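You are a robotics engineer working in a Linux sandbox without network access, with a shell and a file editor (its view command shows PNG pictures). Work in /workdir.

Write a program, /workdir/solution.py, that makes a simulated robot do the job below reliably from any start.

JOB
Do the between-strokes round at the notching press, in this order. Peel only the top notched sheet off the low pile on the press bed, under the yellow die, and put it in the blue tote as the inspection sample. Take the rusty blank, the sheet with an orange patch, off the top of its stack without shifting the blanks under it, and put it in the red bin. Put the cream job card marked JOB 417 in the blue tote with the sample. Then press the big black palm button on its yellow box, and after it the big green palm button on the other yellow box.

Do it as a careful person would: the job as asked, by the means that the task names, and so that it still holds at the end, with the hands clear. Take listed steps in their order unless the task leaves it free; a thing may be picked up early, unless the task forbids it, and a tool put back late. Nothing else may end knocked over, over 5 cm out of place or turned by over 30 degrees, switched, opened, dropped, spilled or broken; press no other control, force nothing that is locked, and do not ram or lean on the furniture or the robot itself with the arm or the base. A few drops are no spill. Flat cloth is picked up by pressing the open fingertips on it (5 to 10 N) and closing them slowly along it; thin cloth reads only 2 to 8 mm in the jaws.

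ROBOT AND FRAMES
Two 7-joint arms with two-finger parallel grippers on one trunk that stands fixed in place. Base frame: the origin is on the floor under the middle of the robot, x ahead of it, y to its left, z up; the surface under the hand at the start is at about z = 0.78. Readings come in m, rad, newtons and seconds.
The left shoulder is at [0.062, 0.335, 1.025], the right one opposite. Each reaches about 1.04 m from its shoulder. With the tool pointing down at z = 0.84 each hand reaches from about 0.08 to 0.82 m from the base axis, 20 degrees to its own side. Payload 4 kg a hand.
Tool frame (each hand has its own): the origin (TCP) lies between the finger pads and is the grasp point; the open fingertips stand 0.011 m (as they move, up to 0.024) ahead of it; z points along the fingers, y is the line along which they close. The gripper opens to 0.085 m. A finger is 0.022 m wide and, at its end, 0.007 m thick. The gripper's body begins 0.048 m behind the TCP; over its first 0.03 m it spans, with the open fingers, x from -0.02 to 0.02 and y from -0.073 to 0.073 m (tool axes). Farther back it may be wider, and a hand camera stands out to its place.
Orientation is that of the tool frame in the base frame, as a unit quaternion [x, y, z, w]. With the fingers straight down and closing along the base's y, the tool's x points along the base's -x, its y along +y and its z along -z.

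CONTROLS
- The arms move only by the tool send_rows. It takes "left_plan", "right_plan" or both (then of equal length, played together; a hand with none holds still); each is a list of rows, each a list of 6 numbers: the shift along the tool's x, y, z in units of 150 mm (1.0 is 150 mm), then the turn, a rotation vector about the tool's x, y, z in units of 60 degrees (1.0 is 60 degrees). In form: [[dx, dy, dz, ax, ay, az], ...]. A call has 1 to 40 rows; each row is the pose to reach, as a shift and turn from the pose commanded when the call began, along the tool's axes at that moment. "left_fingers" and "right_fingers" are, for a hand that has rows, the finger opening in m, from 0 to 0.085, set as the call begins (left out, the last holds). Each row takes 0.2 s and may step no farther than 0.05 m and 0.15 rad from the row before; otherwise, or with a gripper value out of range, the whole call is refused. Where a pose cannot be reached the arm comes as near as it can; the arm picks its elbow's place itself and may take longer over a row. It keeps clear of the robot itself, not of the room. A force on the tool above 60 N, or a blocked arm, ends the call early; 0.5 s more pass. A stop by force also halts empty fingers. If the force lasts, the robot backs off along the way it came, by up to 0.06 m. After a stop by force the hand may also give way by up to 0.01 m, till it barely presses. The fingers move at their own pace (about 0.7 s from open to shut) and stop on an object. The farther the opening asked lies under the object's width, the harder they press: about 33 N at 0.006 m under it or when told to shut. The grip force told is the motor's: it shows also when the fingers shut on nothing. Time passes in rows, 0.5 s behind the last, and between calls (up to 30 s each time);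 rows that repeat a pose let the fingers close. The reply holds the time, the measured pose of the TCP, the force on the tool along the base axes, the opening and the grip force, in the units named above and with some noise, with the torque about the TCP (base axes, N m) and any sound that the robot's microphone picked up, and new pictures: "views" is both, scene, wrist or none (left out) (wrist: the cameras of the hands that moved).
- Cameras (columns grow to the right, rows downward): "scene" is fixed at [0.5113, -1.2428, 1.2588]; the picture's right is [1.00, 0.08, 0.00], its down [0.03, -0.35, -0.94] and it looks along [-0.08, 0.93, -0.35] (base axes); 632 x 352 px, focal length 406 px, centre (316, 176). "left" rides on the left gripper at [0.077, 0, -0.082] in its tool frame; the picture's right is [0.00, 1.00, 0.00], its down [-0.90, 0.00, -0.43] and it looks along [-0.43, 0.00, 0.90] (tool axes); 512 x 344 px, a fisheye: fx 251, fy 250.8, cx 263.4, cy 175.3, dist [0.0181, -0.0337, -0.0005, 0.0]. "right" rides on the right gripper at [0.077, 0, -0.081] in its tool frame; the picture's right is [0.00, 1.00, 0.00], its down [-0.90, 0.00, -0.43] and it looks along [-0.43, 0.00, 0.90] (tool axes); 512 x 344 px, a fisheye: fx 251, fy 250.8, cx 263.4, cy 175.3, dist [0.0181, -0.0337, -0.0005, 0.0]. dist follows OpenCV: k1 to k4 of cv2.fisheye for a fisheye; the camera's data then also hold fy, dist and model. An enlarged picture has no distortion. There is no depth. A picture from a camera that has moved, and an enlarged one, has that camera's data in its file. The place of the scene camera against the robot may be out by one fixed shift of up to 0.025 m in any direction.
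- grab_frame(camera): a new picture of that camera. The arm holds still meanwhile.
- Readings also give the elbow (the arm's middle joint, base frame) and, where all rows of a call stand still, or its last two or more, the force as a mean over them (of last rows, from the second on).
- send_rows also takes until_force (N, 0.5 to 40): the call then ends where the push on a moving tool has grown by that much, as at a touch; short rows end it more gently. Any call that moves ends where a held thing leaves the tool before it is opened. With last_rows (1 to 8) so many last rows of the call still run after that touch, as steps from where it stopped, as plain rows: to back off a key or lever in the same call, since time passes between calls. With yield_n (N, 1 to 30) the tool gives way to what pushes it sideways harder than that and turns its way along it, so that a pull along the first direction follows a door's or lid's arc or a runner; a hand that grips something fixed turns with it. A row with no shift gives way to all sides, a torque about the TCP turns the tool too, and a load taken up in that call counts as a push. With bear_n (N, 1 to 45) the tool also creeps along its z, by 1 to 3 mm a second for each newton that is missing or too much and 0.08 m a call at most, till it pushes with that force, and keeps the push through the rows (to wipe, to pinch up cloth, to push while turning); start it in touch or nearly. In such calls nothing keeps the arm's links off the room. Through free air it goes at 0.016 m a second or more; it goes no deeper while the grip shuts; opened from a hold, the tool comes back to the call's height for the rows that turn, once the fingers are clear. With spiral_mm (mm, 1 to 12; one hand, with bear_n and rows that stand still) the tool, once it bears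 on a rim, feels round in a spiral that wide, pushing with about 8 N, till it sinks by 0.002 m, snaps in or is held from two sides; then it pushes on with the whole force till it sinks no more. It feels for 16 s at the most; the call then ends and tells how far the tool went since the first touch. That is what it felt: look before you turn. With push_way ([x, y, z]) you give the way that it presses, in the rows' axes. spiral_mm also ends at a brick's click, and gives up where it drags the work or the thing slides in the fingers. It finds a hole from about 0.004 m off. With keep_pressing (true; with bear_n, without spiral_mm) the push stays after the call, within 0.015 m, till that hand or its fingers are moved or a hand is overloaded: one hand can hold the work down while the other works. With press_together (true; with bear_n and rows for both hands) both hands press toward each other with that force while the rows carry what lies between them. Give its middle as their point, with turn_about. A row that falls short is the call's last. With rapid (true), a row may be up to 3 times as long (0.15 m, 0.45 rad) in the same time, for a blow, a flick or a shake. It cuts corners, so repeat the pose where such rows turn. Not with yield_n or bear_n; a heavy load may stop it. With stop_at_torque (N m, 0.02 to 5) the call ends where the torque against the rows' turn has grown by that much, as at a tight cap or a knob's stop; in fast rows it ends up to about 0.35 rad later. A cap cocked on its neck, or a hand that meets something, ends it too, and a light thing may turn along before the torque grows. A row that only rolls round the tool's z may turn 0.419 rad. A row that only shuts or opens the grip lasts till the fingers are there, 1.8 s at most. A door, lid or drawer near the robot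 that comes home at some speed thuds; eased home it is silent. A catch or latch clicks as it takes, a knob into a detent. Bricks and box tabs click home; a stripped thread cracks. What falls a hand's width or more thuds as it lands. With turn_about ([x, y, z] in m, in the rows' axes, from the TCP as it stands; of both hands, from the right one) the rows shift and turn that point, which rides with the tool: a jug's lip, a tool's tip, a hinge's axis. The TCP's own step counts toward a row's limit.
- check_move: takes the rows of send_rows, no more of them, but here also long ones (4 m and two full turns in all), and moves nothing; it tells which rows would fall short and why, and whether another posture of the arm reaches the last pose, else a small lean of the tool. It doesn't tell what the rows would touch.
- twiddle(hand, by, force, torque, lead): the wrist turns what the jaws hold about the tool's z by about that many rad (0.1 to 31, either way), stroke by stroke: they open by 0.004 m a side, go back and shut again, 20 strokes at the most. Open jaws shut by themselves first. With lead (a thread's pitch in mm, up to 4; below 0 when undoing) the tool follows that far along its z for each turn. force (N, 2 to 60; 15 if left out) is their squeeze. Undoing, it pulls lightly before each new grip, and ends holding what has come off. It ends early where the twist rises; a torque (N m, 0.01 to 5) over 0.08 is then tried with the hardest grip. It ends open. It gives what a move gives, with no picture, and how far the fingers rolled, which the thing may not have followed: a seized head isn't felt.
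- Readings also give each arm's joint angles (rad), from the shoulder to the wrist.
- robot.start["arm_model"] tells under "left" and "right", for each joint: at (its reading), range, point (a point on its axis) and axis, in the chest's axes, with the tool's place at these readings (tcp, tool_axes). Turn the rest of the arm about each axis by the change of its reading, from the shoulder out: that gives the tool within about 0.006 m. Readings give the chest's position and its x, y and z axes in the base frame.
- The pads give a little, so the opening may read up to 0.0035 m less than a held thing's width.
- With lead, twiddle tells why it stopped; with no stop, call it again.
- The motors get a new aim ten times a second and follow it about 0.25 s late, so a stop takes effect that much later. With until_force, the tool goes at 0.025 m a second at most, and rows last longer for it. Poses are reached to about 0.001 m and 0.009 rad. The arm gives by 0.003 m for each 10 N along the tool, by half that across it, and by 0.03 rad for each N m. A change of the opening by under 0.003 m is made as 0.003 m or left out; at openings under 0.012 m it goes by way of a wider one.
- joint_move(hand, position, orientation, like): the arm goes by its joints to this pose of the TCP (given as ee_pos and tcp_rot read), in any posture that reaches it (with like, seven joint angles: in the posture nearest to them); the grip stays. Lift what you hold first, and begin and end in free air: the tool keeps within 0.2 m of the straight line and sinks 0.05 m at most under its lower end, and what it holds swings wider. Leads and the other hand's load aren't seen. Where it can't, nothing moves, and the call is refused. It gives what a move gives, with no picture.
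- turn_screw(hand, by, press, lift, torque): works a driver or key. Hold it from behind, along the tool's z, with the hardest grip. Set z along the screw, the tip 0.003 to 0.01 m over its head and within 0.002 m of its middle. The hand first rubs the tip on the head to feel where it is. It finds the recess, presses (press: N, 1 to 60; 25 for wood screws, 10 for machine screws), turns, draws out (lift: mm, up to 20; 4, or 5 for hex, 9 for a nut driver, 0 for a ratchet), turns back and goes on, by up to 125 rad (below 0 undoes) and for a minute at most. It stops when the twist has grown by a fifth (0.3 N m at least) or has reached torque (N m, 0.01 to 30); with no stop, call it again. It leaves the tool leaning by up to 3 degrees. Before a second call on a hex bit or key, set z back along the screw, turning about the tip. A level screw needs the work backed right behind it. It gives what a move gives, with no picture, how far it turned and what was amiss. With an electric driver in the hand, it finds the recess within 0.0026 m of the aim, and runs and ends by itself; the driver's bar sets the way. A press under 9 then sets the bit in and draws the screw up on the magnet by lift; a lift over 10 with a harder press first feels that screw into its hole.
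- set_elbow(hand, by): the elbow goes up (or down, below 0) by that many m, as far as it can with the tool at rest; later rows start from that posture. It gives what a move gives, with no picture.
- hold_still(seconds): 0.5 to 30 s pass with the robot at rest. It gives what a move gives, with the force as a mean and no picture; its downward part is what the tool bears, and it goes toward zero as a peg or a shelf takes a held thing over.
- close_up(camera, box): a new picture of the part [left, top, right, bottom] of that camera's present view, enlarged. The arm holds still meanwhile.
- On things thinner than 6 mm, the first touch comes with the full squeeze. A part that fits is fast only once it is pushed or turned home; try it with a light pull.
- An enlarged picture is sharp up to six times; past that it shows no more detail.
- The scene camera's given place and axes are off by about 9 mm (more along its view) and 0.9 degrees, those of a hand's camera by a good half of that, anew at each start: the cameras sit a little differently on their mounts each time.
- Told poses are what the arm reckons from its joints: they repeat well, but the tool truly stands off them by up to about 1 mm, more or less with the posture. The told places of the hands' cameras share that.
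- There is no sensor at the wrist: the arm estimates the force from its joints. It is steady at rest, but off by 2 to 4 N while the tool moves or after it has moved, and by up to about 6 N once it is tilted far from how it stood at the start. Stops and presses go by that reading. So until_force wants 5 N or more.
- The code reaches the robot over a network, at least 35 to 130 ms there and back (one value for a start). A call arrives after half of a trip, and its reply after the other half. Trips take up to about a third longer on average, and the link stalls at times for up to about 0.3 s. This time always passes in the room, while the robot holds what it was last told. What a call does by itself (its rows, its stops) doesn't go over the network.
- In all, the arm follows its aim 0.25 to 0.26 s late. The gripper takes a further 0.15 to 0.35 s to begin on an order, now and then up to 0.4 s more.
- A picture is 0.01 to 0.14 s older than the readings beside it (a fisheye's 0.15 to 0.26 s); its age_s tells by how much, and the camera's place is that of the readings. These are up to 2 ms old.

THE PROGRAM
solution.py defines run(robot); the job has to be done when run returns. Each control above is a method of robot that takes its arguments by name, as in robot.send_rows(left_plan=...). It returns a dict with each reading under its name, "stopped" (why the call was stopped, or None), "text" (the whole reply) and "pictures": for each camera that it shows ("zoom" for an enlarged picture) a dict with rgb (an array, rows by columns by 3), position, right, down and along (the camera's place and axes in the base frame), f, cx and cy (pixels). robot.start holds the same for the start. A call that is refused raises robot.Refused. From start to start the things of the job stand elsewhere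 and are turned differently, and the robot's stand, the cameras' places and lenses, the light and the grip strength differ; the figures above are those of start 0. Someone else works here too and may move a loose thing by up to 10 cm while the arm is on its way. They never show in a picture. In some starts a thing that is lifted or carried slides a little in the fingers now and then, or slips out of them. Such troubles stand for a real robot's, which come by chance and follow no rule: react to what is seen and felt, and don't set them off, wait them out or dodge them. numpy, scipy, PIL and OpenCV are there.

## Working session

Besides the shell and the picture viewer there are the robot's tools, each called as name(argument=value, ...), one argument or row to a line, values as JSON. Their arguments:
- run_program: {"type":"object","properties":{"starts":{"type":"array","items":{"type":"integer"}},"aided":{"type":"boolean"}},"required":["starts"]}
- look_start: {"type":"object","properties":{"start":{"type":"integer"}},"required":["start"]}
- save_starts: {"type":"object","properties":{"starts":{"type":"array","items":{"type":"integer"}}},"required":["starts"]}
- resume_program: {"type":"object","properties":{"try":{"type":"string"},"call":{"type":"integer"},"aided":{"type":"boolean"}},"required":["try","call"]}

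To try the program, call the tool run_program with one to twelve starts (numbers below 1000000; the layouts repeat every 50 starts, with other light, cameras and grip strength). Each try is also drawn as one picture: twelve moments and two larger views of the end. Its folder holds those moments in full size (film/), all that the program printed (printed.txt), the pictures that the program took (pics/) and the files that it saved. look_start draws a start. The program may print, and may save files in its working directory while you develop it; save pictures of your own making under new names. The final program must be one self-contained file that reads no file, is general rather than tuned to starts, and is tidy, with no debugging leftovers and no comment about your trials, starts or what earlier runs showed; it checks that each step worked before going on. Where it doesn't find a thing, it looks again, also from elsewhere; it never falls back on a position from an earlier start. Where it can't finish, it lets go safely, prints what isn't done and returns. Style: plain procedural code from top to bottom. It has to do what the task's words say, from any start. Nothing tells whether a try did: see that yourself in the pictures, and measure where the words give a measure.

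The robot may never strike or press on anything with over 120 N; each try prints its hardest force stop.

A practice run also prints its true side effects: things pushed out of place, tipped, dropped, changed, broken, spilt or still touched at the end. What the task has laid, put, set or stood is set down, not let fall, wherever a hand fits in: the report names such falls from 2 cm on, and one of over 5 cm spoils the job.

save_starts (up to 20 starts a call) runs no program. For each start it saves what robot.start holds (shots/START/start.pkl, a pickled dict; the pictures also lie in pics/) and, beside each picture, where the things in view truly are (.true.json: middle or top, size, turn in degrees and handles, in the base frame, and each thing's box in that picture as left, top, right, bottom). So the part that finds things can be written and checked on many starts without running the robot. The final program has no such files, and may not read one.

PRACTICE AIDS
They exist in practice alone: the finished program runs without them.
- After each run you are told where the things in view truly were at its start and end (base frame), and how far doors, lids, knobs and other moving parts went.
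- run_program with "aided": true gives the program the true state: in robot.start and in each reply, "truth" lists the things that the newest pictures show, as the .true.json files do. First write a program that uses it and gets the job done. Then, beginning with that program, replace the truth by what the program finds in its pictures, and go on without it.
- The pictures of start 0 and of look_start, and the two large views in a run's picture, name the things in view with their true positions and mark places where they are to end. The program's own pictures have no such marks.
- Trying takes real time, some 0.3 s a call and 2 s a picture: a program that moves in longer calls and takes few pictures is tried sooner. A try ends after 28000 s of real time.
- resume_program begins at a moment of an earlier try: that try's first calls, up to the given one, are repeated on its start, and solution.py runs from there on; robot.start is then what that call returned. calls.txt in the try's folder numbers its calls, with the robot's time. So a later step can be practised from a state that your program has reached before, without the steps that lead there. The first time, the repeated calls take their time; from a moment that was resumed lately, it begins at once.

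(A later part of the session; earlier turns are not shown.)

```bash
cd /workdir; cat src/p1.py
```

```text
"""The between-strokes round at the notching press.

Each flat thing is slid part way off its support, pinched by its faces, tilted up
about its far edge and set down in its box. Then the two palm buttons are pressed.
Lengths are in metres and angles in degrees; a pose is (position, rotation matrix).
"""
import itertools

import cv2
import numpy as np
from scipy.optimize import least_squares, minimize
from scipy.spatial.transform import Rotation

UP = np.array([0.0, 0.0, 1.0])
SIDE = {"left": 1, "right": -1}
NEAR, FAR, BOTH = (1, 0), (0, 1), (1, 1)
DIRECTIONS = np.array([np.cos(np.arange(72) * np.pi / 36), np.sin(np.arange(72) * np.pi / 36)])
BENCH = 0.78
TRAVEL_HEIGHT = 1.13
BUTTON_TOP = 0.857
JAW_PLAY = 0.008

# The flat things. top: the height where it lies. edges: the headings to come from.
# standoff, lean, spread: the hand's distance from the edge, pitch and opening as it looks and slides.
# spot, press, slide: where and how hard the fingertips bear, and how far they draw it.
# depth, pitches, preload: reach of the pads over the edge, their slopes, their first push.
# thickest: the most that one alone reads in the jaws. least: the poorest fit that counts as found.
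STEEL = dict(size=(0.185, 0.12), edges=(0,), standoff=0.076, lean=55, spread=0.085, spot=-0.003, press=7,
             depth=0.033, pitches=(37, 40, 43, 46), preload=0.009, thickest=0.0012)
SHEET = dict(STEEL, name="notched sheet", top=0.787, slide=0.045, hands=("right", "left"), least=0.3)
BLANK = dict(STEEL, name="rusty blank", top=0.8805, slide=0.040, hands=("left",), least=0.55)
CARD = dict(name="job card", size=(0.127, 0.076), top=0.812, edges=(0, 90, 180, 270), hands=("right", "left"),
            standoff=0.047, lean=70, spread=0.03, spot=0.008, press=5, slide=0.017,
            depth=0.021, pitches=(46, 50), preload=0.002, thickest=0.005,
            colour="white", bottom=0.81, foot=(0.127, 0.076), rounding=0.002, least=0.85)

# The boxes: outer size at the top and at the foot, corner radius, and inner mouth and floor.
TOTE = dict(name="blue tote", colour="blue", top=0.90, bottom=BENCH, size=(0.299, 0.199), foot=(0.275, 0.175),
            rounding=0.018, least=0.45, mouth=(0.272, 0.173), floor=(0.27, 0.166))
BIN = dict(name="red bin", colour="red", top=0.905, bottom=BENCH, size=(0.235, 0.15), foot=(0.225, 0.14),
           rounding=0.004, least=0.5, mouth=(0.22, 0.141), floor=(0.22, 0.136))
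BUTTON_BOX = dict(name="button box", colour="yellow", top=0.835, bottom=BENCH, size=(0.075, 0.075),
                  foot=(0.075, 0.075), rounding=0.006, least=0.5)

# Fixed furniture to keep off, as x and y spans from the black palm button and a z span.
FURNITURE = [
    ((-0.34, 0.07), (-1.2, 1.0), (0.70, BENCH)),     # bench
    ((-0.05, 0.05), (0.14, 0.50), (BENCH, 0.84)),    # control box
    ((-0.032, -0.008), (0.163, 0.187), (0.84, 0.857)),  # reset button
    ((-0.023, 0.013), (0.252, 0.288), (0.84, 0.871)),  # mode selector
    ((-0.03, 0.0), (0.32, 0.40), (0.84, 0.857)),     # stop and start buttons
    ((-0.025, 0.025), (0.425, 0.475), (0.84, 0.885)),  # emergency stop
    ((-0.15, -0.06), (-0.91, -0.81), (BENCH, 0.88)),  # mains isolator
    ((0.331, 0.8), (-0.45, 0.05), (0.877, 1.7)),     # die and ram
    ((0.22, 0.8), (-0.7, -0.35), (1.2, 2.0)),        # flywheel
    ((-0.05, 0.09), (0.8, 0.96), (BENCH, 1.05)),     # bottle
]
# The robot's own arm columns and mast, in the base frame.
COLUMNS = [((0.0, 0.12), (0.27, 0.39), (0.7, 1.1)), ((0.0, 0.12), (-0.39, -0.27), (0.7, 1.1)),
           ((-0.10, -0.02), (-0.04, 0.04), (0.7, 1.6))]

# Where a hand looks over the bench from: x, y to its own side, z, heading and pitch.
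OUTLOOKS = [(0.47, 0.22, 1.17, 0, 62), (0.44, 0.52, 1.17, 0, 72), (0.36, 0.06, 1.17, 0, 62),
            (0.42, 0.30, 1.14, 90, 80), (0.42, 0.42, 1.14, -80, 80), (0.34, 0.40, 1.20, 0, 60)]

state = {}   # the robot, its last reply and the hand cameras' mounts
places = {}  # name -> (position, heading of the long side) as last seen


# ---------------------------------------------------------------- geometry

def heading(angle):
    return np.array([np.cos(np.radians(angle)), np.sin(np.radians(angle)), 0.0 * angle])


def turned(axis, angle):
    return Rotation.from_rotvec(np.multiply(axis, np.radians(angle))).as_matrix()


def tilted(angle, tilt):
    """Axes (ahead, left, normal) of a plane that slopes down towards a heading."""
    return turned(UP, angle) @ turned([0, 1, 0], tilt)


def camera_up(angle, pitch):
    """Tool rotation that points along a heading, pitched down, with the camera on top."""
    return tilted(angle, pitch) @ np.array([[0, 0, 1], [0, -1, 0], [1, 0, 0]])


def tip_ahead(opening):
    """How far the fingertips stand ahead of the TCP at this opening."""
    return np.sqrt(0.0575 ** 2 - (opening / 2 - 0.0056) ** 2) - 0.033


def raised(pose, height):
    return pose[0] + height * UP, pose[1]


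def between(start, stops, step, turn):
    """Poses from start through the stops, at most step (m) and turn (rad) apart."""
    poses = []
    for (p, a), (q, b) in zip([start] + stops, stops):
        twist = Rotation.from_matrix(a.T @ b).as_rotvec()
        count = int(np.ceil(max(np.linalg.norm(q - p) / step, np.linalg.norm(twist) / turn, 1)))
        for share in np.arange(1, count + 1) / count:
            poses.append((p + (q - p) * share, a @ Rotation.from_rotvec(twist * share).as_matrix()))
    return poses


# ---------------------------------------------------------------- clearance

def hand_balls(opening):
    """Spheres (x, y, z, radius) in the tool frame that cover the hand and wrist."""
    tip, bend = tip_ahead(opening), 0.8 * (1 - opening / 0.085)
    link = np.array([opening / 2 + 0.0245, tip - 0.051])
    knuckle = np.array([0.0306 + 0.0315 * np.cos(bend) + 0.0038 * np.sin(bend),
                        -0.0835 + 0.0315 * np.sin(bend) - 0.0038 * np.cos(bend)])
    balls = [(0, 0, z, 0.04) for z in (-0.09, -0.115, -0.14)]
    balls += [(0, 0, z, 0.047) for z in (-0.18, -0.22, -0.26, -0.31)]
    balls += [(0.082, 0, -0.088, 0.024), (-0.048, 0, -0.09, 0.026),
              (0.06, 0.027, -0.152, 0.024), (0.06, -0.027, -0.152, 0.024)]
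    for sx, sy in itertools.product((-1, 1), repeat=2):
        balls += [(sx * 0.007, sy * (opening / 2 + 0.004), tip - back, 0.004) for back in (0.004, 0.018, 0.033)]
        balls += [(sx * 0.011, sy * y, z, 0.009) for y, z in (link, (link + knuckle) / 2, knuckle)]
    return np.array(balls)


def obstacles(target):
    """Blocks (origin, heading, spans) for the furniture, buttons and box walls found so far."""
    blocks = [(np.zeros(3), 0, spans) for spans in COLUMNS]
    if "black" in places:
        blocks += [(places["black"][0] * [1, 1, 0], 0, spans) for spans in FURNITURE]
    for colour in {"black", "green"} & set(places) - {target}:
        blocks.append((places[colour][0] * [1, 1, 0], 0, ((-0.04, 0.04), (-0.04, 0.04), (BENCH, BUTTON_TOP))))
    for box in (TOTE, BIN):
        if box["name"] in places:
            at, angle = places[box["name"]]
            (a, b), (c, d) = np.divide(box["mouth"], 2), np.divide(box["size"], 2)
            walls = [((a, c), (-d, d)), ((-c, -a), (-d, d)), ((-c, c), (b, d)), ((-c, c), (-d, -b))]
            blocks += [(at * [1, 1, 0], angle, wall + ((BENCH, box["top"]),)) for wall in walls]
    return blocks


def clearance(poses, opening, loaded=False, target=None):
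    """Smallest gap between the hand at these poses, loaded or not, and any obstacle but its target."""
    balls = np.vstack([hand_balls(opening)] + [(0, 0, 0.04, 0.13)] * loaded)
    points = np.array([p + balls[:, :3] @ rotation.T for p, rotation in poses])
    gap = 1.0
    for origin, angle, spans in obstacles(target):
        low, high = np.transpose(spans)
        local = (points - origin) @ turned(UP, angle)
        outside = np.maximum(low - local, local - high)
        distance = np.linalg.norm(np.maximum(outside, 0), axis=2) + np.minimum(outside.max(axis=2), 0)
        gap = min(gap, (distance - balls[:, 3]).min())
    return gap


def crowding(gap):
    """Cost of passing an obstacle this closely."""
    return np.inf if gap < 0.003 else 100 * max(0.012 - gap, 0)


# ---------------------------------------------------------------- arm model

def forward(hand, joints):
    """Tool positions and rotations, joint points and joint axes for a batch of postures."""
    model = state["robot"].start["arm_model"][hand]
    rotation = np.tile(np.eye(3), (len(joints), 1, 1))
    shift = np.tile(state["robot"].start["chest position"], (len(joints), 1))
    points, axes = [], []
    for i, (axis, point) in enumerate(zip(np.array(model["axis"]), np.array(model["point"]))):
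        points.append(rotation @ point + shift)
        axes.append(rotation @ axis)
        step = Rotation.from_rotvec(np.outer(joints[:, i] - model["at"][i], axis)).as_matrix()
        shift = shift + np.einsum("nij,nj->ni", rotation, point - step @ point)
        rotation = rotation @ step
    return (rotation @ model["tcp"] + shift, rotation @ np.transpose(model["tool_axes"]),
            np.stack(points, 1), np.stack(axes, 1))


def joint_limits(hand):
    return np.transpose(state["robot"].start["arm_model"][hand]["range"])


def inverse(hand, joints, pose, rounds):
    """Damped least squares from a batch of postures to a pose; also tells which arrived."""
    for _ in range(rounds):
        tcp, rotation, points, axes = forward(hand, joints)
        twist = Rotation.from_matrix(pose[1] @ rotation.transpose(0, 2, 1)).as_rotvec()
        error = np.hstack([pose[0] - tcp, 0.3 * twist])
        rates = np.concatenate([np.cross(axes, tcp[:, None] - points), 0.3 * axes], axis=2)
        step = rates @ np.linalg.solve(rates.transpose(0, 2, 1) @ rates + 1e-3 * np.eye(6), error[..., None])
        step = step[..., 0] / np.maximum(1, 2 * np.abs(step).max(axis=1))
        joints = np.clip(joints + step, *joint_limits(hand))
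    return joints, np.linalg.norm(error, axis=1) < 0.002


def strain(hand, joints):
    """Cost of postures near joint limits, twisted, with a straight wrist or a low or inward elbow."""
    low, high = joint_limits(hand)
    room = np.minimum(joints - low, high - joints) * [1, 1, 1, 2, 1, 1, 1]
    elbow = forward(hand, joints)[2][:, 3]
    return (10 * (np.maximum(0.5 - room, 0) ** 2).sum(axis=1) + 2 * np.maximum(0.4 - np.abs(joints[:, 5]), 0)
            + 10 * np.maximum(1.27 - elbow[:, 2], 0) + 5 * np.maximum(0.2 - SIDE[hand] * elbow[:, 1], 0)
            + 10 * np.maximum(-0.05 - elbow[:, 0], 0) + 0.8 * joints[:, 2] ** 2)


def postures(hand, poses):
    """(cost, joints) at the first pose from which the other poses can be followed, cheapest first."""
    now = np.array(state["reply"][hand + "_joint angles"])
    seeds = np.random.default_rng(0).uniform([-1.5, 0, -1, 0.6, -1, 0.5, -3], [1.5, 1, 1, 2, 1, 1.8, 3], (50, 7))
    first, arrived = inverse(hand, np.vstack([now, seeds]), poses[0], 25)
    first = joints = first[arrived]
    if not len(first):
        return []
    cost = strain(hand, first) + 1.5 * (first[:, 5] < 0)
    for stop in between(poses[0], poses[1:], 0.08, 0.35):
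        joints, arrived = inverse(hand, joints, stop, 4)
        cost = np.where(arrived, np.maximum(cost, strain(hand, joints)), np.inf)
    cost += 0.1 * np.linalg.norm(first - now, axis=1)
    return [(cost[i], first[i]) for i in np.argsort(cost) if np.isfinite(cost[i])]


# ---------------------------------------------------------------- motion

def call(control, **arguments):
    """Use a control; readings that its reply lacks are kept from the one before."""
    state["reply"] = {**state["reply"], **getattr(state["robot"], control)(**arguments)}
    return state["reply"]


def tool(hand):
    reply = state["reply"]
    return np.array(reply[hand + "_ee_pos"]), Rotation.from_quat(reply[hand + "_tcp_rot"]).as_matrix()


def opening(hand):
    return state["reply"][hand + "_width"]


def holding(hand):
    return 0.0003 < opening(hand) < 0.005


def as_rows(start, poses):
    origin, axes = start
    return [np.r_[axes.T @ (p - origin) / 0.15,
                  Rotation.from_matrix(axes.T @ rotation).as_rotvec(degrees=True) / 60].tolist()
            for p, rotation in poses]


def send(hand, stops, step=0.035, settle=1, fingers=None, start=None, **options):
    """Send rows through the stops; start is the commanded pose if the arm is held off it.

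    Returns why the robot stopped early, or None.
    """
    start = start or tool(hand)
    poses = between(start, stops, step, 0.11) + [stops[-1]] * settle
    if fingers is not None:
        options[hand + "_fingers"] = float(fingers)
    while poses:
        batch, poses = poses[:26], poses[26:]
        stopped = call("send_rows", **{hand + "_plan": as_rows(start, batch)}, **options)["stopped"]
        if stopped:
            return stopped
        start = batch[-1]
    return None


def move(hand, stops, **options):
    """Move through free air and make sure of arriving."""
    stopped = send(hand, stops, **options)
    if not stopped and np.linalg.norm(tool(hand)[0] - stops[-1][0]) > 0.0015:
        stopped = send(hand, stops[-1:])
    if stopped or np.linalg.norm(tool(hand)[0] - stops[-1][0]) > 0.006:
        raise RuntimeError(f"the {hand} hand did not arrive ({stopped or 'out of reach'})")


def touch(hand, pose, above, below):
    """Go down slowly to a touch that must come near the pose; tell how far above it that was."""
    for _ in range(3):
        stopped = send(hand, [raised(pose, -below - 0.008)], step=0.002, settle=0, until_force=5)
        height = tool(hand)[0][2] - pose[0][2]
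        if not stopped or height < -below:
            break
        if height < above:
            return height
    raise RuntimeError(f"the {hand} hand felt no touch where it should")


def pose_of(hand, joints):
    tcp, rotation, _, _ = forward(hand, joints[None])
    return tcp[0], rotation[0]


def joints_to(hand, joints, halvings=3):
    """Go to a posture; a move that the robot refuses is made in halves."""
    at, rotation = pose_of(hand, joints)
    try:
        stopped = call("joint_move", hand=hand, position=at.tolist(), like=joints.tolist(),
                       orientation=Rotation.from_matrix(rotation).as_quat().tolist())["stopped"]
    except state["robot"].Refused as refusal:
        if not halvings:
            raise RuntimeError(f"the {hand} arm's move was refused ({refusal})") from None
        joints_to(hand, (joints + state["reply"][hand + "_joint angles"]) / 2, halvings - 1)
        joints_to(hand, joints, halvings - 1)
    else:
        if stopped:
            raise RuntimeError(f"the {hand} arm was stopped on its way ({stopped})")


def can_swing(hand, start, end):
    """Whether the hand stays high and clear on the straight way between two postures."""
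    tcp, rotation, _, _ = forward(hand, np.linspace(start, end, 20)[1:])
    return (tcp[:, 2].min() > 1.05 and rotation[:, 2, 2].max() < 0.2
            and clearance(list(zip(tcp, rotation)), 0.085, holding(hand)) > 0.02)


def route(hand, poses):
    """Postures that lead to the first pose and suit the others, by the fewest swings if the hand is loaded.

    Where the straight way is blocked, the wrist is turned over at the resting place.
    """
    now = np.array(state["reply"][hand + "_joint angles"])
    rest = postures(hand, [rest_pose(hand)])[0][1]
    ways = [(cost + count * (1.5 if holding(hand) else 0.2), [now, *stops, goal])
            for (cost, goal), count in itertools.product(postures(hand, poses), range(4))
            for stops in itertools.combinations([np.r_[rest[:4], now[4:]], rest, np.r_[rest[:4], goal[4:]]], count)]
    for _, way in sorted(ways, key=lambda way: way[0]):
        if all(can_swing(hand, start, end) for start, end in zip(way, way[1:])):
            return way[1:]
    raise RuntimeError(f"the {hand} arm found no way to its work")


def travel(hand, poses):
    """Rise, and go by the joints to the first pose, in a posture that suits the others as well."""
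    rise(hand)
    for joints in route(hand, poses):
        joints_to(hand, joints)


def rest_pose(hand):
    return np.array([0.25, 0.66 * SIDE[hand], 1.18]), camera_up(60 * SIDE[hand], 80)


def overhead(hand, pose):
    """The pose at travelling height, back from the press and leaning as the arm finds easy."""
    at = np.array([min(pose[0][0], 0.55), pose[0][1], TRAVEL_HEIGHT])
    easy = 0.8 * (at - [0.06, 0.33 * SIDE[hand], TRAVEL_HEIGHT]) - UP
    return at, Rotation.align_vectors([easy], [pose[1][:, 2]])[0].as_matrix() @ pose[1]


def rise(hand, back=0):
    """Take the hand up to travelling height, at first also back by some shift."""
    now = tool(hand)
    if now[0][2] < TRAVEL_HEIGHT - 0.02:
        clear = now[0] + back + 0.05 * UP, now[1]
        move(hand, [raised(now, 0.02), clear, overhead(hand, clear)])


def use_only(hand):
    """Put the other arm to rest."""
    other = "left" if hand == "right" else "right"
    if np.linalg.norm(tool(other)[0] - rest_pose(other)[0]) > 0.03:
        travel(other, [rest_pose(other)])
```

```bash
cd /workdir; cat src/p2a.py src/p2b.py
```

```text
# ---------------------------------------------------------------- cameras

def project(view, points):
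    """Pixels of base-frame points in a hand camera's fisheye picture."""
    x, y, z = np.moveaxis((points - view["at"]) @ view["axes"], -1, 0)
    radius = np.hypot(x, y) + 1e-9
    angle = np.minimum(np.arctan2(radius, z), 1.4)
    scale = angle * np.polyval([*view["dist"][::-1], 1], angle ** 2) / radius
    return np.stack([view["cx"] + view["f"] * x * scale, view["cy"] + view["fy"] * y * scale], -1) - 0.5


def on_level(view, pixels, height):
    """Points where the rays through these pixels meet a level plane."""
    offset = (pixels + 0.5 - [view["cx"], view["cy"]]) / [view["f"], view["fy"]]
    angle = bent = np.linalg.norm(offset, axis=-1, keepdims=True) + 1e-9
    for _ in range(8):
        angle = bent / np.polyval([*view["dist"][::-1], 1], angle ** 2)
    rays = np.concatenate([offset / bent * np.sin(angle), np.cos(angle)], -1) @ view["axes"].T
    return view["at"] + rays * (height - view["at"][2]) / np.minimum(rays[..., 2:], -0.05)


def sample(view, image, points):
    """Values of an image at a two-dimensional array of base-frame points."""
    return cv2.remap(image, project(view, points).astype(np.float32), None, cv2.INTER_LINEAR)


def remounted(view, mount):
    """The view with its camera shifted and turned on its mount."""
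    at, axes = view["told"]
    return dict(view, at=at + axes @ mount[:3], axes=axes @ Rotation.from_rotvec(mount[3:]).as_matrix())


def white_balanced(rgb):
    """The picture without its colour cast, judged by its grayish pixels."""
    grayish = rgb[(np.ptp(rgb, axis=2) < 0.3 * rgb.max(axis=2)) & (rgb.min(axis=2) > 30) & (rgb.max(axis=2) < 245)]
    cast = np.median(grayish / grayish.mean(axis=1, keepdims=True), axis=0) if len(grayish) else 1
    return np.minimum(rgb / cast, 255)


def as_view(hand, picture):
    """A picture with its camera's place, and a mask of what the lens and the fingers leave clear."""
    told = np.array(picture["position"]), np.column_stack([picture[axis] for axis in ("right", "down", "along")])
    view = remounted(dict(picture, told=told), state["mounts"][hand])
    view["raw"] = np.asarray(picture["rgb"], np.float32)
    view["rgb"] = white_balanced(view["raw"])
    clear = np.zeros(view["rgb"].shape[:2], np.uint8)
    cv2.circle(clear, (round(view["cx"]), round(view["cy"])), round(0.98 * view["f"]), 1, -1)
    at, rotation = tool(hand)
    for *ball, radius in hand_balls(opening(hand))[11:]:
        centre = at + rotation @ ball
        size = view["f"] * (radius + 0.005) / np.linalg.norm(centre - view["at"])
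        cv2.circle(clear, project(view, centre).round().astype(int), round(size), 0, -1)
    view["clear"] = cv2.erode(clear, np.ones((5, 5)), borderValue=0).astype(np.float32)
    return view


def look(hand):
    call("hold_still", seconds=0.5)
    return as_view(hand, call("grab_frame", camera=hand)["pictures"][hand])


def level_grid(centre, angle, size, step):
    """Points of a level rectangle; rows run along the heading, columns to its left."""
    along, across = [np.arange(-side / 2, side / 2, step) for side in size]
    return centre + along[:, None, None] * heading(angle) + across[None, :, None] * heading(angle + 90)


def summit(before, peak, after):
    """Where a parabola through three neighbouring values peaks, in steps from the middle one."""
    return np.clip(0.5 * (before - after) / min(before - 2 * peak + after, -1e-9), -1, 1)


# ---------------------------------------------------------------- calibrating the hand cameras

def bench_grid(hand):
    return level_grid(np.array([0.42, 0.35 * SIDE[hand], BENCH]), 0, (0.6, 1.1), 0.0015)


def bench_pattern(view, grid):
    """The mottling of the bare bench at these points, and where it can be seen."""
    rgb = sample(view, view["rgb"], grid)
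    gray = np.log(rgb.mean(axis=2) + 8)
    bare = (rgb.max(axis=2) < 170) & (np.ptp(rgb, axis=2) < 0.25 * rgb.max(axis=2) + 10)
    bare &= (sample(view, view["clear"], grid) > 0.99) & (np.linalg.norm(grid - view["at"], axis=2) < 0.62)
    bare = cv2.erode(bare.astype(np.float32), np.ones((9, 9)))
    smooth = cv2.GaussianBlur(gray * bare, (0, 0), 6) / (cv2.GaussianBlur(bare, (0, 0), 6) + 1e-6)
    return np.clip(cv2.GaussianBlur(gray, (0, 0), 1) - smooth, -0.1, 0.1) * bare, bare


def bare_spot(hand, views):
    """The middle of the widest stretch of bare bench on this hand's side."""
    grid = bench_grid(hand)
    bare = cv2.GaussianBlur(np.max([bench_pattern(view, grid)[1] for view in views], axis=0)
                            * (np.abs(grid[..., 0] - 0.43) < 0.16), (0, 0), 50)
    handy = (np.abs(grid[..., 0] - 0.43) < 0.03) & (np.abs(grid[..., 1] * SIDE[hand] - 0.42) < 0.28)
    return grid.reshape(-1, 3)[np.argmax(bare * handy)]


def bench_matches(views, grid):
    """For each pair of views, the pairs of pixels at which both show the same spot of the bench."""
    half, reach = 16, 12
    edge, matches = half + reach, []
    patterns = [(view, *bench_pattern(view, grid)) for view in views]
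    for (one, first, first_bare), (other, second, second_bare) in itertools.combinations(patterns, 2):
        shared = cv2.blur(first_bare * second_bare, (2 * half, 2 * half)) > 0.75
        spots = []
        for i, j in np.argwhere(shared[edge:-edge:16, edge:-edge:16]) * 16 + edge:
            score = cv2.matchTemplate(second[i - edge:i + edge + 1, j - edge:j + edge + 1],
                                      first[i - half:i + half + 1, j - half:j + half + 1], cv2.TM_CCOEFF_NORMED)
            a, b = np.unravel_index(score.argmax(), score.shape)
            if score[a, b] > 0.55 and 0 < min(a, b) and max(a, b) < 2 * reach:
                shift = [a - reach + summit(*score[a - 1:a + 2, b]), b - reach + summit(*score[a, b - 1:b + 2]), 0]
                spots.append([grid[i, j], grid[i, j] + 0.0015 * np.array(shift)])
        spots = np.reshape(spots, (-1, 2, 3))
        matches.append((one, project(one, spots[:, 0]), other, project(other, spots[:, 1])))
    return matches


def calibrate(hand, views):
    """Find the camera's true seat on its mount: the one with which its views of the bench agree."""
    mount = state["mounts"][hand]
    for tolerances in ((0.004, 0.001), (0.0007,)):
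        matches = bench_matches([remounted(view, mount) for view in views], bench_grid(hand))

        def gaps(trial):
            apart = [on_level(remounted(one, trial), first, BENCH) - on_level(remounted(other, trial), second, BENCH)
                     for one, first, other, second in matches]
            return np.r_[np.concatenate(apart)[:, :2].ravel(), trial * [0.1, 0.1, 0.1, 0.05, 0.05, 0.05]]

        for tolerance in tolerances:
            fit = least_squares(gaps, mount, loss="cauchy", f_scale=tolerance, x_scale=0.005, ftol=1e-5)
            mount = fit.x
    state["mounts"][hand] = mount
    agreeing = np.sum(np.hypot(*fit.fun[:-6].reshape(-1, 2).T) < 0.001)
    note("MOUNT", hand, 1000 * mount[:3], np.degrees(mount[3:]), agreeing, len(fit.fun) // 2)
    return agreeing


# ---------------------------------------------------------------- recognising things

def coloured(rgb, colour):
    red, green, blue = np.moveaxis(rgb, -1, 0)
    if colour == "blue":
        return blue > np.maximum(1.17 * red, 1.1 * green) + 6
    if colour == "red":
        return (red > 1.45 * green + 8) & (green < 1.35 * blue + 8)
    if colour == "yellow":
        return (np.minimum(red, green) > 1.17 * blue + 8) & (red > 0.9 * green) & (red < 1.35 * green + 5)
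    if colour == "green":
        return green > np.maximum(1.1 * red, blue) + 5
    if colour == "orange":
        return (red > np.maximum(green, blue) + 14) & (blue > 0.5 * red) & (red > 110)
    neutral = np.ptp(rgb, axis=-1) < 0.22 * rgb.max(axis=-1) + 8
    if colour == "black":
        return neutral & (green < red + 10) & (green < 200)
    return neutral & (green > {"white": 150, "pale": 90}[colour])


def patches(view, colour):
    """Outlines, in pixels, of the picture's patches of one colour."""
    mask = (coloured(cv2.GaussianBlur(view["rgb"], (0, 0), 0.7), colour) * view["clear"]).astype(np.uint8)
    return [line[:, 0] for line in cv2.findContours(mask, cv2.RETR_EXTERNAL, cv2.CHAIN_APPROX_NONE)[0]
            if cv2.contourArea(line) > 40]


def extents(view, block, pose):
    """How far the block's colour reaches, at least and at most, in each direction on the level of its top."""
    corners = np.array([[1, 1], [1, -1], [-1, -1], [-1, 1]]) / 2
    axes = turned(UP, pose[2])[:2, :2].T
    top, foot = [pose[:2] + corners * np.subtract(block[part], 2 * block["rounding"]) @ axes for part in ("size", "foot")]
    eye = view["at"]
    foot = eye[:2] + (foot - eye[:2]) * (eye[2] - block["top"]) / (eye[2] - block["bottom"])
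    whole = np.vstack([top, foot])
    return [(points @ DIRECTIONS).max(axis=0) + block["rounding"]
            for points in (whole if block is BUTTON_BOX else top, whole)]


def fit_block(view, block, pose, points, true_edge, own):
    """(quality, centre of the top, heading) of the block whose silhouette fits the outline points.

    Silhouettes are compared by how far they reach in each direction. Directions in which the
    outline is cut off by the fingers or the picture's border do not count, shaded sides only half.
    """
    for margin in (0.02, 0.008, 0):
        if not own.any():
            return 0, None, None
        reach = points[own] @ DIRECTIONS
        seen, counts = reach.max(axis=0), true_edge[own][reach.argmax(axis=0)]
        fit = least_squares(lambda trial: (np.clip(seen, *extents(view, block, trial)) - seen) * counts, pose,
                            loss="cauchy", f_scale=0.003, x_scale=[0.01, 0.01, 5], max_nfev=20)
        pose = fit.x
        top, whole = extents(view, block, pose)
        own = (points @ DIRECTIONS - whole).max(axis=1) < margin
    merit = np.where(whole - top < 0.005, 2, 1.5) * np.exp(-(fit.fun / 0.005) ** 2) - 1
    return np.mean(counts * merit), np.r_[pose[:2], block["top"]], pose[2]


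def blocks_in(view, block):
    """The best fit of the block to each patch of its colour that is about its size and on the bench."""
    lines = patches(view, block["colour"])
    pixels = np.concatenate(lines + [np.zeros((0, 2), int)])
    patch = np.repeat(np.arange(len(lines)), [len(line) for line in lines])
    points = on_level(view, pixels, block["top"])[:, :2]
    true_edge = cv2.erode(view["clear"], np.ones((5, 5)))[pixels[:, 1], pixels[:, 0]] > 0
    fits = []
    for i in range(len(lines)):
        centre, sides, angle = cv2.minAreaRect(points[patch == i].astype(np.float32))
        if 0.15 < centre[0] < 0.75 and abs(centre[1]) < 1 and 0.3 < np.prod(sides) / np.prod(block["size"]) < 3:
            fits.append(max((fit_block(view, block, np.array([*centre, angle + turn]), points, true_edge, patch == i)
                             for turn in (0, 45, 90, 135)), key=lambda fit: fit[0]))
    return [fit for fit in fits if fit[0] > 0]


def edge_contrasts(view, centre, angle, size, reach):
    """Contrast along the near, far, right and left edge of a bright rectangle, for each shift in mm."""
    grid = level_grid(centre, angle, np.add(size, 2 * reach), 0.001)
    gray = cv2.GaussianBlur(sample(view, view["rgb"].mean(axis=2), grid), (0, 0), 1)
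    along, across = np.gradient(gray) * (sample(view, view["clear"], grid) > 0.99)
    (n, m), span = np.round(np.multiply(size, 1000)).astype(int), round(2000 * reach) - 1
    edges = [(along, (m - 16, 1), 0, m // 2), (-along, (m - 16, 1), n, m // 2),
             (across, (1, n - 16), n // 2, 0), (-across, (1, n - 16), n // 2, m)]
    return np.array([cv2.blur(np.sign(slope) * np.sqrt(np.abs(slope)), window)[i:i + span, j:j + span]
                     for slope, window, i, j in edges])


def fit_edges(view, centre, angle, size, weights, reach, turns):
    """(contrast of each edge, centre, heading) of the bright rectangle that fits best near a place."""
    best = (-np.inf,)
    for turn in turns:
        contrasts = edge_contrasts(view, centre, angle + turn, size, reach)
        score = np.tensordot(weights, contrasts, 1)
        i, j = np.add(np.unravel_index(score[1:-1, 1:-1].argmax(), score[1:-1, 1:-1].shape), 1)
        if score[i, j] > best[0]:
            shift = 0.001 * np.array([i + summit(*score[i - 1:i + 2, j]), j + summit(*score[i, j - 1:j + 2])]) - reach
            best = score[i, j], contrasts[:, i, j], centre + turned(UP, angle + turn)[:, :2] @ shift, angle + turn
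    return best[1:]


def dome_colour(view, at):
    """The colour of the palm button on the yellow box at this place, if it is green or black."""
    rgb = sample(view, view["rgb"], level_grid(at * [1, 1, 0] + 0.853 * UP, 0, (0.02, 0.02), 0.002))
    return next((colour for colour in ("green", "black") if coloured(rgb, colour).mean() > 0.7), None)


def blanks_in(view):
    """(quality, centre, heading) of each steel sheet at the stack's height that has an orange patch."""
    fits = []
    for line in patches(view, "orange"):
        patch = on_level(view, line, BLANK["top"])
        ring = patch.mean(axis=0) + 0.045 * heading(np.arange(0, 360, 10)).T
        if (0.02 < np.ptp(patch, axis=0).max() < 0.08 and np.linalg.norm(ring[0] - view["at"]) < 0.7
                and coloured(sample(view, view["rgb"], ring[None]), "pale").mean() > 0.85):
            contrasts, at, angle = fit_edges(view, patch.mean(axis=0), 0, BLANK["size"][::-1], (1, 1, 1, 1),
                                             0.03, range(-90, 90, 3))
            fits.append((contrasts.mean() / 6, at, angle + 90))
    return fits


def piles_in(view):
    """(quality, centre, heading) of the top sheet on the press bed, which lies beyond the two buttons."""
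    if not {"black", "green"} <= set(places):
        return []
    bed = (places["black"][0] + places["green"][0]) / 2 * [1, 1, 0] + [0.28, 0, SHEET["top"]]
    if np.linalg.norm(bed - view["at"]) > 0.8:
        return []
    # The lower sheets fan out towards the robot, so the top one lies at the far end of the pile's outline.
    size = np.add(SHEET["size"][::-1], (0.014, 0.005))
    contrasts, at, angle = fit_edges(view, bed, 0, size, (1, 1, 1, 1), 0.05, range(-30, 31, 2))
    return [(contrasts.mean() / 4, at + 0.007 * heading(angle), angle + 90)]


def remember(name, at, angle):
    """Note a thing's place, with its heading on the same half turn as before."""
    before = places.get(name, (at, angle))[1]
    places[name] = at, before + (angle - before + 90) % 180 - 90


def locate(views, things):
    """Note the places of those of the things that the views show well; returns their names."""
    found = set()
    for thing in things:
        best = {}
        for view in views:
            fits = piles_in(view) if thing is SHEET else blanks_in(view) if thing is BLANK else blocks_in(view, thing)
            for quality, at, angle in fits:
                name = dome_colour(view, at) if thing is BUTTON_BOX else thing["name"]
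                if name and quality > best.get(name, (thing["least"],))[0]:
                    best[name] = quality, at, angle
        for name, (quality, at, angle) in best.items():
            note("QUALITY", name, quality)
            remember(name, at, angle)
        found |= set(best)
    return found


def find_flat(view, flat, angle, ends, reach=0.035, turn=12):
    """Measure the flat closely about where it is expected, by its sides and its near or far end or both."""
    at, angle, length, width = facing(flat, angle)
    contrasts, at, found = fit_edges(view, at, angle, (length, width), (*ends, 0.5, 0.5), reach,
                                     range(-turn, turn + 1))
    note("EDGES", contrasts)
    if np.max(ends * contrasts[:2]) < 2.2 or contrasts[2:].max() < 1:
        return False
    remember(flat["name"], at, places[flat["name"]][1] + found - angle)
    return True


def find_at_home(view, flat, angle):
    """Measure the flat where it lies squarely on its support; of a sheet only the far end is surely its own."""
    found = locate([view], [TOTE, BIN] + [SHEET] * (flat is SHEET))
    return find_flat(view, flat, angle, NEAR if flat is CARD else FAR, 0.015 if flat["name"] in found else 0.035)


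def find_by_rust(view, home, angle):
    """Measure the blank around its rust patch, first by what juts out beyond the outline of its stack."""
    name, grid = BLANK["name"], level_grid(home - 0.02 * heading(angle), angle, (0.15, 0.17), 0.002)
    raw = cv2.GaussianBlur(sample(view, view["raw"], grid), (0, 0), 1)
    tint = raw[..., 0] - raw[..., 2]
    patch = grid[(raw[..., 0] > 110) & (tint > np.median(tint) + 16)]
    if len(patch) < 20:
        return False
    stack = project(view, level_grid(home, angle, np.add(BLANK["size"][::-1], 0.012), 0.002))
    beyond = cv2.fillConvexPoly(view["clear"].copy(), cv2.convexHull(stack.reshape(-1, 2).astype(np.int32)), 0)
    rust = np.median(patch, axis=0)
    for clear, ends, turn in ((beyond, BOTH, 90), (view["clear"], NEAR, 12), (view["clear"], FAR, 12)):
        remember(name, rust, angle + 90)
        if find_flat(dict(view, clear=clear), BLANK, angle, ends, 0.016, turn):
            along, across, _ = np.abs((rust - places[name][0]) @ turned(UP, places[name][1]))
            if along < 0.018 and across < 0.009:
                return True
    return False


def find_astray(view, flat, home, angle):
    """Measure the flat where it lies out of place on its support."""
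    if flat is BLANK:
        return find_by_rust(view, home, angle)
    remember(flat["name"], home - 0.02 * heading(angle), places[flat["name"]][1])
    locate([view], [CARD] * (flat is CARD))
    return find_flat(view, flat, angle, NEAR)


def lies_in(view, flat, box):
    """Whether the view shows the flat in the box.

    It is told from glare by its sharp outline, and the card from the sheet by its tint and print.
    """
    at, angle = places[box["name"]]
    grid = level_grid(at * [1, 1, 0] + (BENCH + 0.005) * UP, angle, box["floor"], 0.002)
    rgb, near = cv2.GaussianBlur(sample(view, view["rgb"], grid), (0, 0), 1.5), np.ones((5, 5))
    clear = sample(view, view["clear"], grid) > 0.99
    pale = (coloured(rgb, "pale") & clear).astype(np.uint8)
    outline = (pale > cv2.erode(pale, None)) & (cv2.erode(clear.astype(np.uint8), near) > 0)
    if not outline.any() or np.median(cv2.morphologyEx(rgb.min(axis=2), cv2.MORPH_GRADIENT, near)[outline]) < 32:
        return False
    pale = cv2.erode(pale, near) > 0
    if flat is CARD and pale.any():
        raw = sample(view, view["raw"], grid)
        tint = cv2.GaussianBlur(raw[..., 0] - raw[..., 2], (0, 0), 1.5)
        ink = cv2.morphologyEx(raw.mean(axis=2), cv2.MORPH_BLACKHAT, np.ones((7, 7))) * pale
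        pale &= (tint > np.percentile(tint[pale], 30) + 9) | (cv2.dilate(ink, near) > 30)
    note("IN BOX", pale.sum() * 0.002 ** 2 / np.prod(flat["size"]))
    return pale.sum() * 0.002 ** 2 > 0.18 * np.prod(flat["size"])


# ---------------------------------------------------------------- looking around

def look_from(hand, outlook):
    x, y, z, angle, pitch = outlook
    travel(hand, [(np.array([x, y * SIDE[hand], z]), camera_up(angle * SIDE[hand], pitch))])
    return look(hand)


def search(name, thing, hands):
    """Look from one place after another, first near where it last was, until the thing is found."""
    tries = list(itertools.product(hands, OUTLOOKS))
    if name in places:
        x, y, _ = places[name][0]
        nearby = [(hand, (np.clip(x - 0.06, 0.28, 0.55), y * SIDE[hand], 1.17, 0, 72)) for hand in hands]
        tries = [(hand, outlook) for hand, outlook in nearby if outlook[1] > -0.2][:1] + tries
    for hand, outlook in tries:
        use_only(hand)
        if name in locate([look_from(hand, outlook)], [thing]):
            return
    raise RuntimeError(f"the {name} {'palm button ' * (thing is BUTTON_BOX)}was not found")


def survey():
    """Calibrate both hand cameras over a bare spot of the bench, and find everything."""
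    views = {hand: [as_view(hand, state["robot"].start["pictures"][hand])] for hand in SIDE}
    for hand in SIDE:
        send(hand, [tool(hand)], fingers=0.016)
        views[hand] += [look_from(hand, outlook) for outlook in OUTLOOKS[:2]]
        spot = bare_spot(hand, views[hand])
        places[hand + " spot"] = spot, 90
        poses = [(spot + height * UP, camera_up(angle, 90))
                 for height, angle in ((0.35, 80), (0.17, 80), (0.17, 0), (0.17, -80), (0.35, -80))]
        travel(hand, poses)
        for pose in poses:
            move(hand, [pose])
            views[hand].append(look(hand))
        travel(hand, [rest_pose(hand)])
        if calibrate(hand, views[hand]) < 40:
            print(f"The {hand} camera could be calibrated only roughly.")
    views = [remounted(view, state["mounts"][hand]) for hand in SIDE for view in views[hand]]
    for name, thing in (("black", BUTTON_BOX), ("green", BUTTON_BOX),
                        *((thing["name"], thing) for thing in (TOTE, BIN, CARD, BLANK, SHEET))):
        if name not in places and name not in locate(views, [thing]):
            search(name, thing, SIDE)
```

```bash
cd /workdir; cat src/shim.py; cat dev/mk.sh dev/pe.sh dev/lg.sh; cat dev/fr.py; ls runs/054_start226 runs/054_start226/pics | head -80
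```

```text
import builtins as _b, json as _json, sys as _sys
np.set_printoptions(precision=4, suppress=True, linewidth=200)
_LOG = open("log.txt", "w")
def note(*a): _b.print(*a, file=_LOG, flush=True)
_call = call
_N = [0]; _TRUTH = {}; _LAST = {}; _SEEN = {}
def call(control, **a):
    f = _sys._getframe(1); chain = []
    while f and f.f_code.co_name != "run": chain.append(f.f_code.co_name); f = f.f_back
    try: r = _call(control, **a)
    except Exception as e:
        note("   REFUSED", control, str(e)[:200]); raise
    _N[0] += 1
    if control == "hold_still": return r
    h = a.get("hand") or a.get("camera") or ("left" if "left_plan" in a else "right")
    if h not in SIDE: h = "right"
    heard = [l for l in r["text"].split("\n") if l.startswith("heard")]
    note("%3d %5.1f %s %-10s" % (_N[0], r["clock"], h[0], control[:10]), "<".join(chain[:3]), np.array(r[h + "_ee_pos"]), "F", np.array(r[h + "_wrist_force"]), "w", r[h + "_width"], r[h + "_grip_force"],
         np.array(r[h + "_joint angles"]).round(1) if control == "joint_move" else "", (r["stopped"] or "").split(": ")[-1][:28], *heard)
    if "truth" in r and 0.0003 < r[h + "_width"] < 0.005:
        p, R = tool(h); ts = [t for t in r["truth"] if t["name"] in ("job card", "notched sheet", "rusty blank")]
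        if ts:
            t = min(ts, key=lambda t: np.linalg.norm(t["centre"] - p)); note("      HELD", t["name"], (R.T @ (t["centre"] - p)).round(3))
    if "truth" in r: _SEEN.update({(t["name"], round(t["centre"][2], 2) if 0 else 0): t for t in sorted(r["truth"], key=lambda t: t["centre"][2])})
    if "truth" in r and control in ("grab_frame", "close_up"):
        _TRUTH[_N[0]] = dict(who=chain[:4], truth=r["truth"]); _json.dump(_TRUTH, open("truth.json", "w"))
        for n in ("dispatch tote", "reject bin", "job card", "notched sheet", "rusty blank", "sanding block"):
            ts = [t for t in r["truth"] if t["name"] == n]
            if ts:
                t = max(ts, key=lambda t: t["centre"][2])
                if n in _LAST and np.linalg.norm(np.subtract(t["centre"], _LAST[n])) > 0.003: note("      TRUE", n, t["centre"], t["yaw"], "tilt", t["tilt"])
                _LAST[n] = t["centre"]
    return r

_remember = remember
def remember(name, at, angle):
    _remember(name, at, angle)
    t = _SEEN.get(({"blue tote": "dispatch tote", "red bin": "reject bin", "black": "black palm button", "green": "green palm button"}.get(name, name), 0))
    if t: note("      ERR", name, (1000 * (at - t["centre"])[:2]).round(1), round((angle - t.get("yaw", angle) + 45) % 90 - 45, 1))
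#!/bin/bash
cd /workdir/src
case $1 in
 dev) cat p1.py p2a.py p2b.py p3.py shim.py $2 > ../solution.py;;
 final) cat p1.py p2a.py p2b.py p3.py | grep -v '^ *note(' > ../solution.py;;
esac
#!/bin/bash
# perception lines of a run
grep -E "^(MOUNT|QUALITY|EDGES|IN BOX|GRIP|PUT|FAILED|TROUBLE)|ERR|REFUSED|TRUE" /workdir/runs/$1/log.txt | sed 's/np.float64//g; s/\(\.[0-9][0-9][0-9]\)[0-9]*/\1/g; s/  */ /g; s/\[ /[/g' | awk '/^(QUALITY|EDGES)/{printf "%s", $0; next} {print}' | sed "s/QUALITY/Q/g; s/ERR [a-z ]*/ERR /; s/'//g" | cut -c1-170
#!/bin/bash
# usage: lg.sh run from to
sed -n "${2:-1},${3:-999}p" /workdir/runs/$1/log.txt | sed 's/send_rows  send</ /; s/grab_frame/PIC/; s/joint_move swing</J /; s/stopped in row.*force on.*/FORCE/; s/np.float64//g; s/  */ /g; s/\[ /[/g' | cut -c1-190
import sys,json,glob,re,types,time
import numpy as np,cv2
np.set_printoptions(precision=3,suppress=True,linewidth=200)
import os
SRC=[f for f in ['p1.py','p2a.py','p2b.py'] if os.path.exists('/workdir/src/'+f)]
exec(''.join(open('/workdir/src/'+f).read() for f in SRC))
VERB=[True]
def note(*a):
    if VERB[0]: print('   ',*a)
CAMR=np.column_stack([[0,1,0],[-0.9025,0,-0.4307],[-0.4307,0,0.9025]])
def frames(run):
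    d='/workdir/runs/'+run
    T=json.load(open(d+'/truth.json')); keys=sorted(T,key=int)
    W={}
    for l in open(d+'/log.txt'):
        m=re.match(r' *(\d+) +[\d.]+ [lr] (grab_frame|close_up).* w (\S+)',l)
        if m: W[m[1]]=float(m[3])
    fs=[f for f in sorted(glob.glob(d+'/pics/*.png')) if '/000_' not in f]
    out=[]
    for f,k in [(d+'/pics/000_left.png',None),(d+'/pics/000_right.png',None)]+list(zip(fs,keys)):
        out.append(dict(file=f,hand=f.split('_')[-1][:-4],who=T[k]['who'] if k else ['survey'],truth=T[k]['truth'] if k else [],w=W.get(k,0.085)))
    return out
def load(fr):
    p=json.load(open(fr['file'][:-4]+'.json')); p['rgb']=cv2.imread(fr['file'])[:,:,::-1].copy(); h=fr['hand']
    R=np.column_stack([p['right'],p['down'],p['along']])@CAMR.T
    state['reply']={h+'_ee_pos':np.array(p['position'])-R@[0.077,0,-0.082],h+'_tcp_rot':Rotation.from_matrix(R).as_quat(),h+'_width':fr['w']}
    state.setdefault('mounts',{}).setdefault(h,np.zeros(6))
    return as_view(h,p)
def mounts(run,fresh=False):
    f='/workdir/runs/'+run+'/mounts.json'
    state['mounts']={h:np.zeros(6) for h in SIDE}
    if os.path.exists(f) and not fresh:
        state['mounts']={h:np.array(v) for h,v in json.load(open(f)).items()}; return
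    F=frames(run)
    for h in SIDE: calibrate(h,[load(x) for x in F if x['hand']==h and 'survey' in x['who']])
    json.dump({h:v.tolist() for h,v in state['mounts'].items()},open(f,'w'))
def runs(*pats): return [os.path.basename(os.path.dirname(d)) for p in pats for d in sorted(glob.glob('/workdir/runs/%s*/truth.json'%p))]
def top(truth,name):
    ts=[t for t in truth if t['name']==name]
    return max(ts,key=lambda t:t['centre'][2]) if ts else None
def save(f,im): cv2.imwrite(f,np.clip(im,0,255).astype(np.uint8)[:,:,::-1] if im.ndim==3 else np.clip(im,0,255).astype(np.uint8))
def tile(ims,cols):
    h=max(i.shape[0] for i in ims); w=max(i.shape[1] for i in ims); out=np.zeros(((len(ims)+cols-1)//cols*h,cols*w,3),np.float32)
    for k,i in enumerate(ims): out[k//cols*h:k//cols*h+i.shape[0],k%cols*w:k%cols*w+i.shape[1]]=i
    return out
runs/054_start226:
calls.txt
film
film.png
log.txt
pics
printed.txt
solution.py
truth.json

runs/054_start226/pics:
000_left.json
000_left.png
000_right.json
000_right.png
000_scene.json
000_scene.png
005_left.json
005_left.png
009_left.json
009_left.png
014_left.json
014_left.png
019_left.json
019_left.png
023_left.json
023_left.png
026_left.json
026_left.png
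030_left.json
030_left.png
038_right.json
038_right.png
042_right.json
042_right.png
047_right.json
047_right.png
051_right.json
051_right.png
054_right.json
054_right.png
058_right.json
058_right.png
061_right.json
061_right.png
067_right.json
067_right.png
070_right.json
070_right.png
080_right.json
080_right.png
093_right.json
093_right.png
101_right.json
101_right.png
106_left.json
106_left.png
109_left.json
109_left.png
118_left.json
118_left.png
131_left.json
131_left.png
139_left.json
139_left.png
144_right.json
144_right.png
147_right.json
147_right.png
156_right.json
156_right.png
167_right.json
167_right.png
170_right.json
170_right.png
177_left.json
177_left.png
191_right.json
191_right.png
```

```bash
cd /workdir; grep -n "pinch_up" runs/054_start226/log.txt | tail -3 | cut -c1-60; grep -n "pinch_up" runs/054_start231/log.txt | cut -c1-60; dev/lg.sh 054_start226 255 310
```

```text
171:132 319.2 r send_rows  send<pinch_up<transfer [ 0.3549 -
172:133 320.8 r send_rows  send<pinch_up<transfer [ 0.3535 -
173:134 321.9 r send_rows  pinch_up<transfer [ 0.3564 -0.010
71: 63 155.3 r send_rows  send<move<pinch_up [ 0.6962 -0.233
72: 64 157.1 r send_rows  send<move<pinch_up [ 0.7289 -0.225
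73: 65 158.9 r send_rows  send<touch<pinch_up [ 0.7296 -0.22
74: 66 160.1 r send_rows  send<pinch_up<transfer [ 0.7309 -0
75: 67 161.7 r send_rows  send<pinch_up<transfer [ 0.7323 -0
76: 68 165.7 r send_rows  send<pinch_up<transfer [ 0.7518 -0
119: 96 222.6 l send_rows  send<move<pinch_up [0.5796 0.1945
120: 97 224.4 l send_rows  send<move<pinch_up [0.6142 0.1967
121: 98 226.5 l send_rows  send<touch<pinch_up [0.6145 0.196
122: 99 227.7 l send_rows  send<pinch_up<transfer [0.6148 0.
123:100 229.5 l send_rows  send<pinch_up<transfer [0.617  0.
124:101 233.5 l send_rows  send<pinch_up<transfer [0.637  0.
155:124 294.7 r send_rows  send<move<pinch_up [ 0.3451 -0.14
156:125 296.4 r send_rows  send<move<pinch_up [ 0.3231 -0.14
157:126 298.3 r send_rows  send<touch<pinch_up [ 0.3235 -0.1
158:127 299.4 r send_rows  send<pinch_up<transfer [ 0.323  -
159:128 301.2 r send_rows  send<pinch_up<transfer [ 0.3218 -
160:129 302.4 r send_rows  pinch_up<transfer [ 0.3245 -0.141
```

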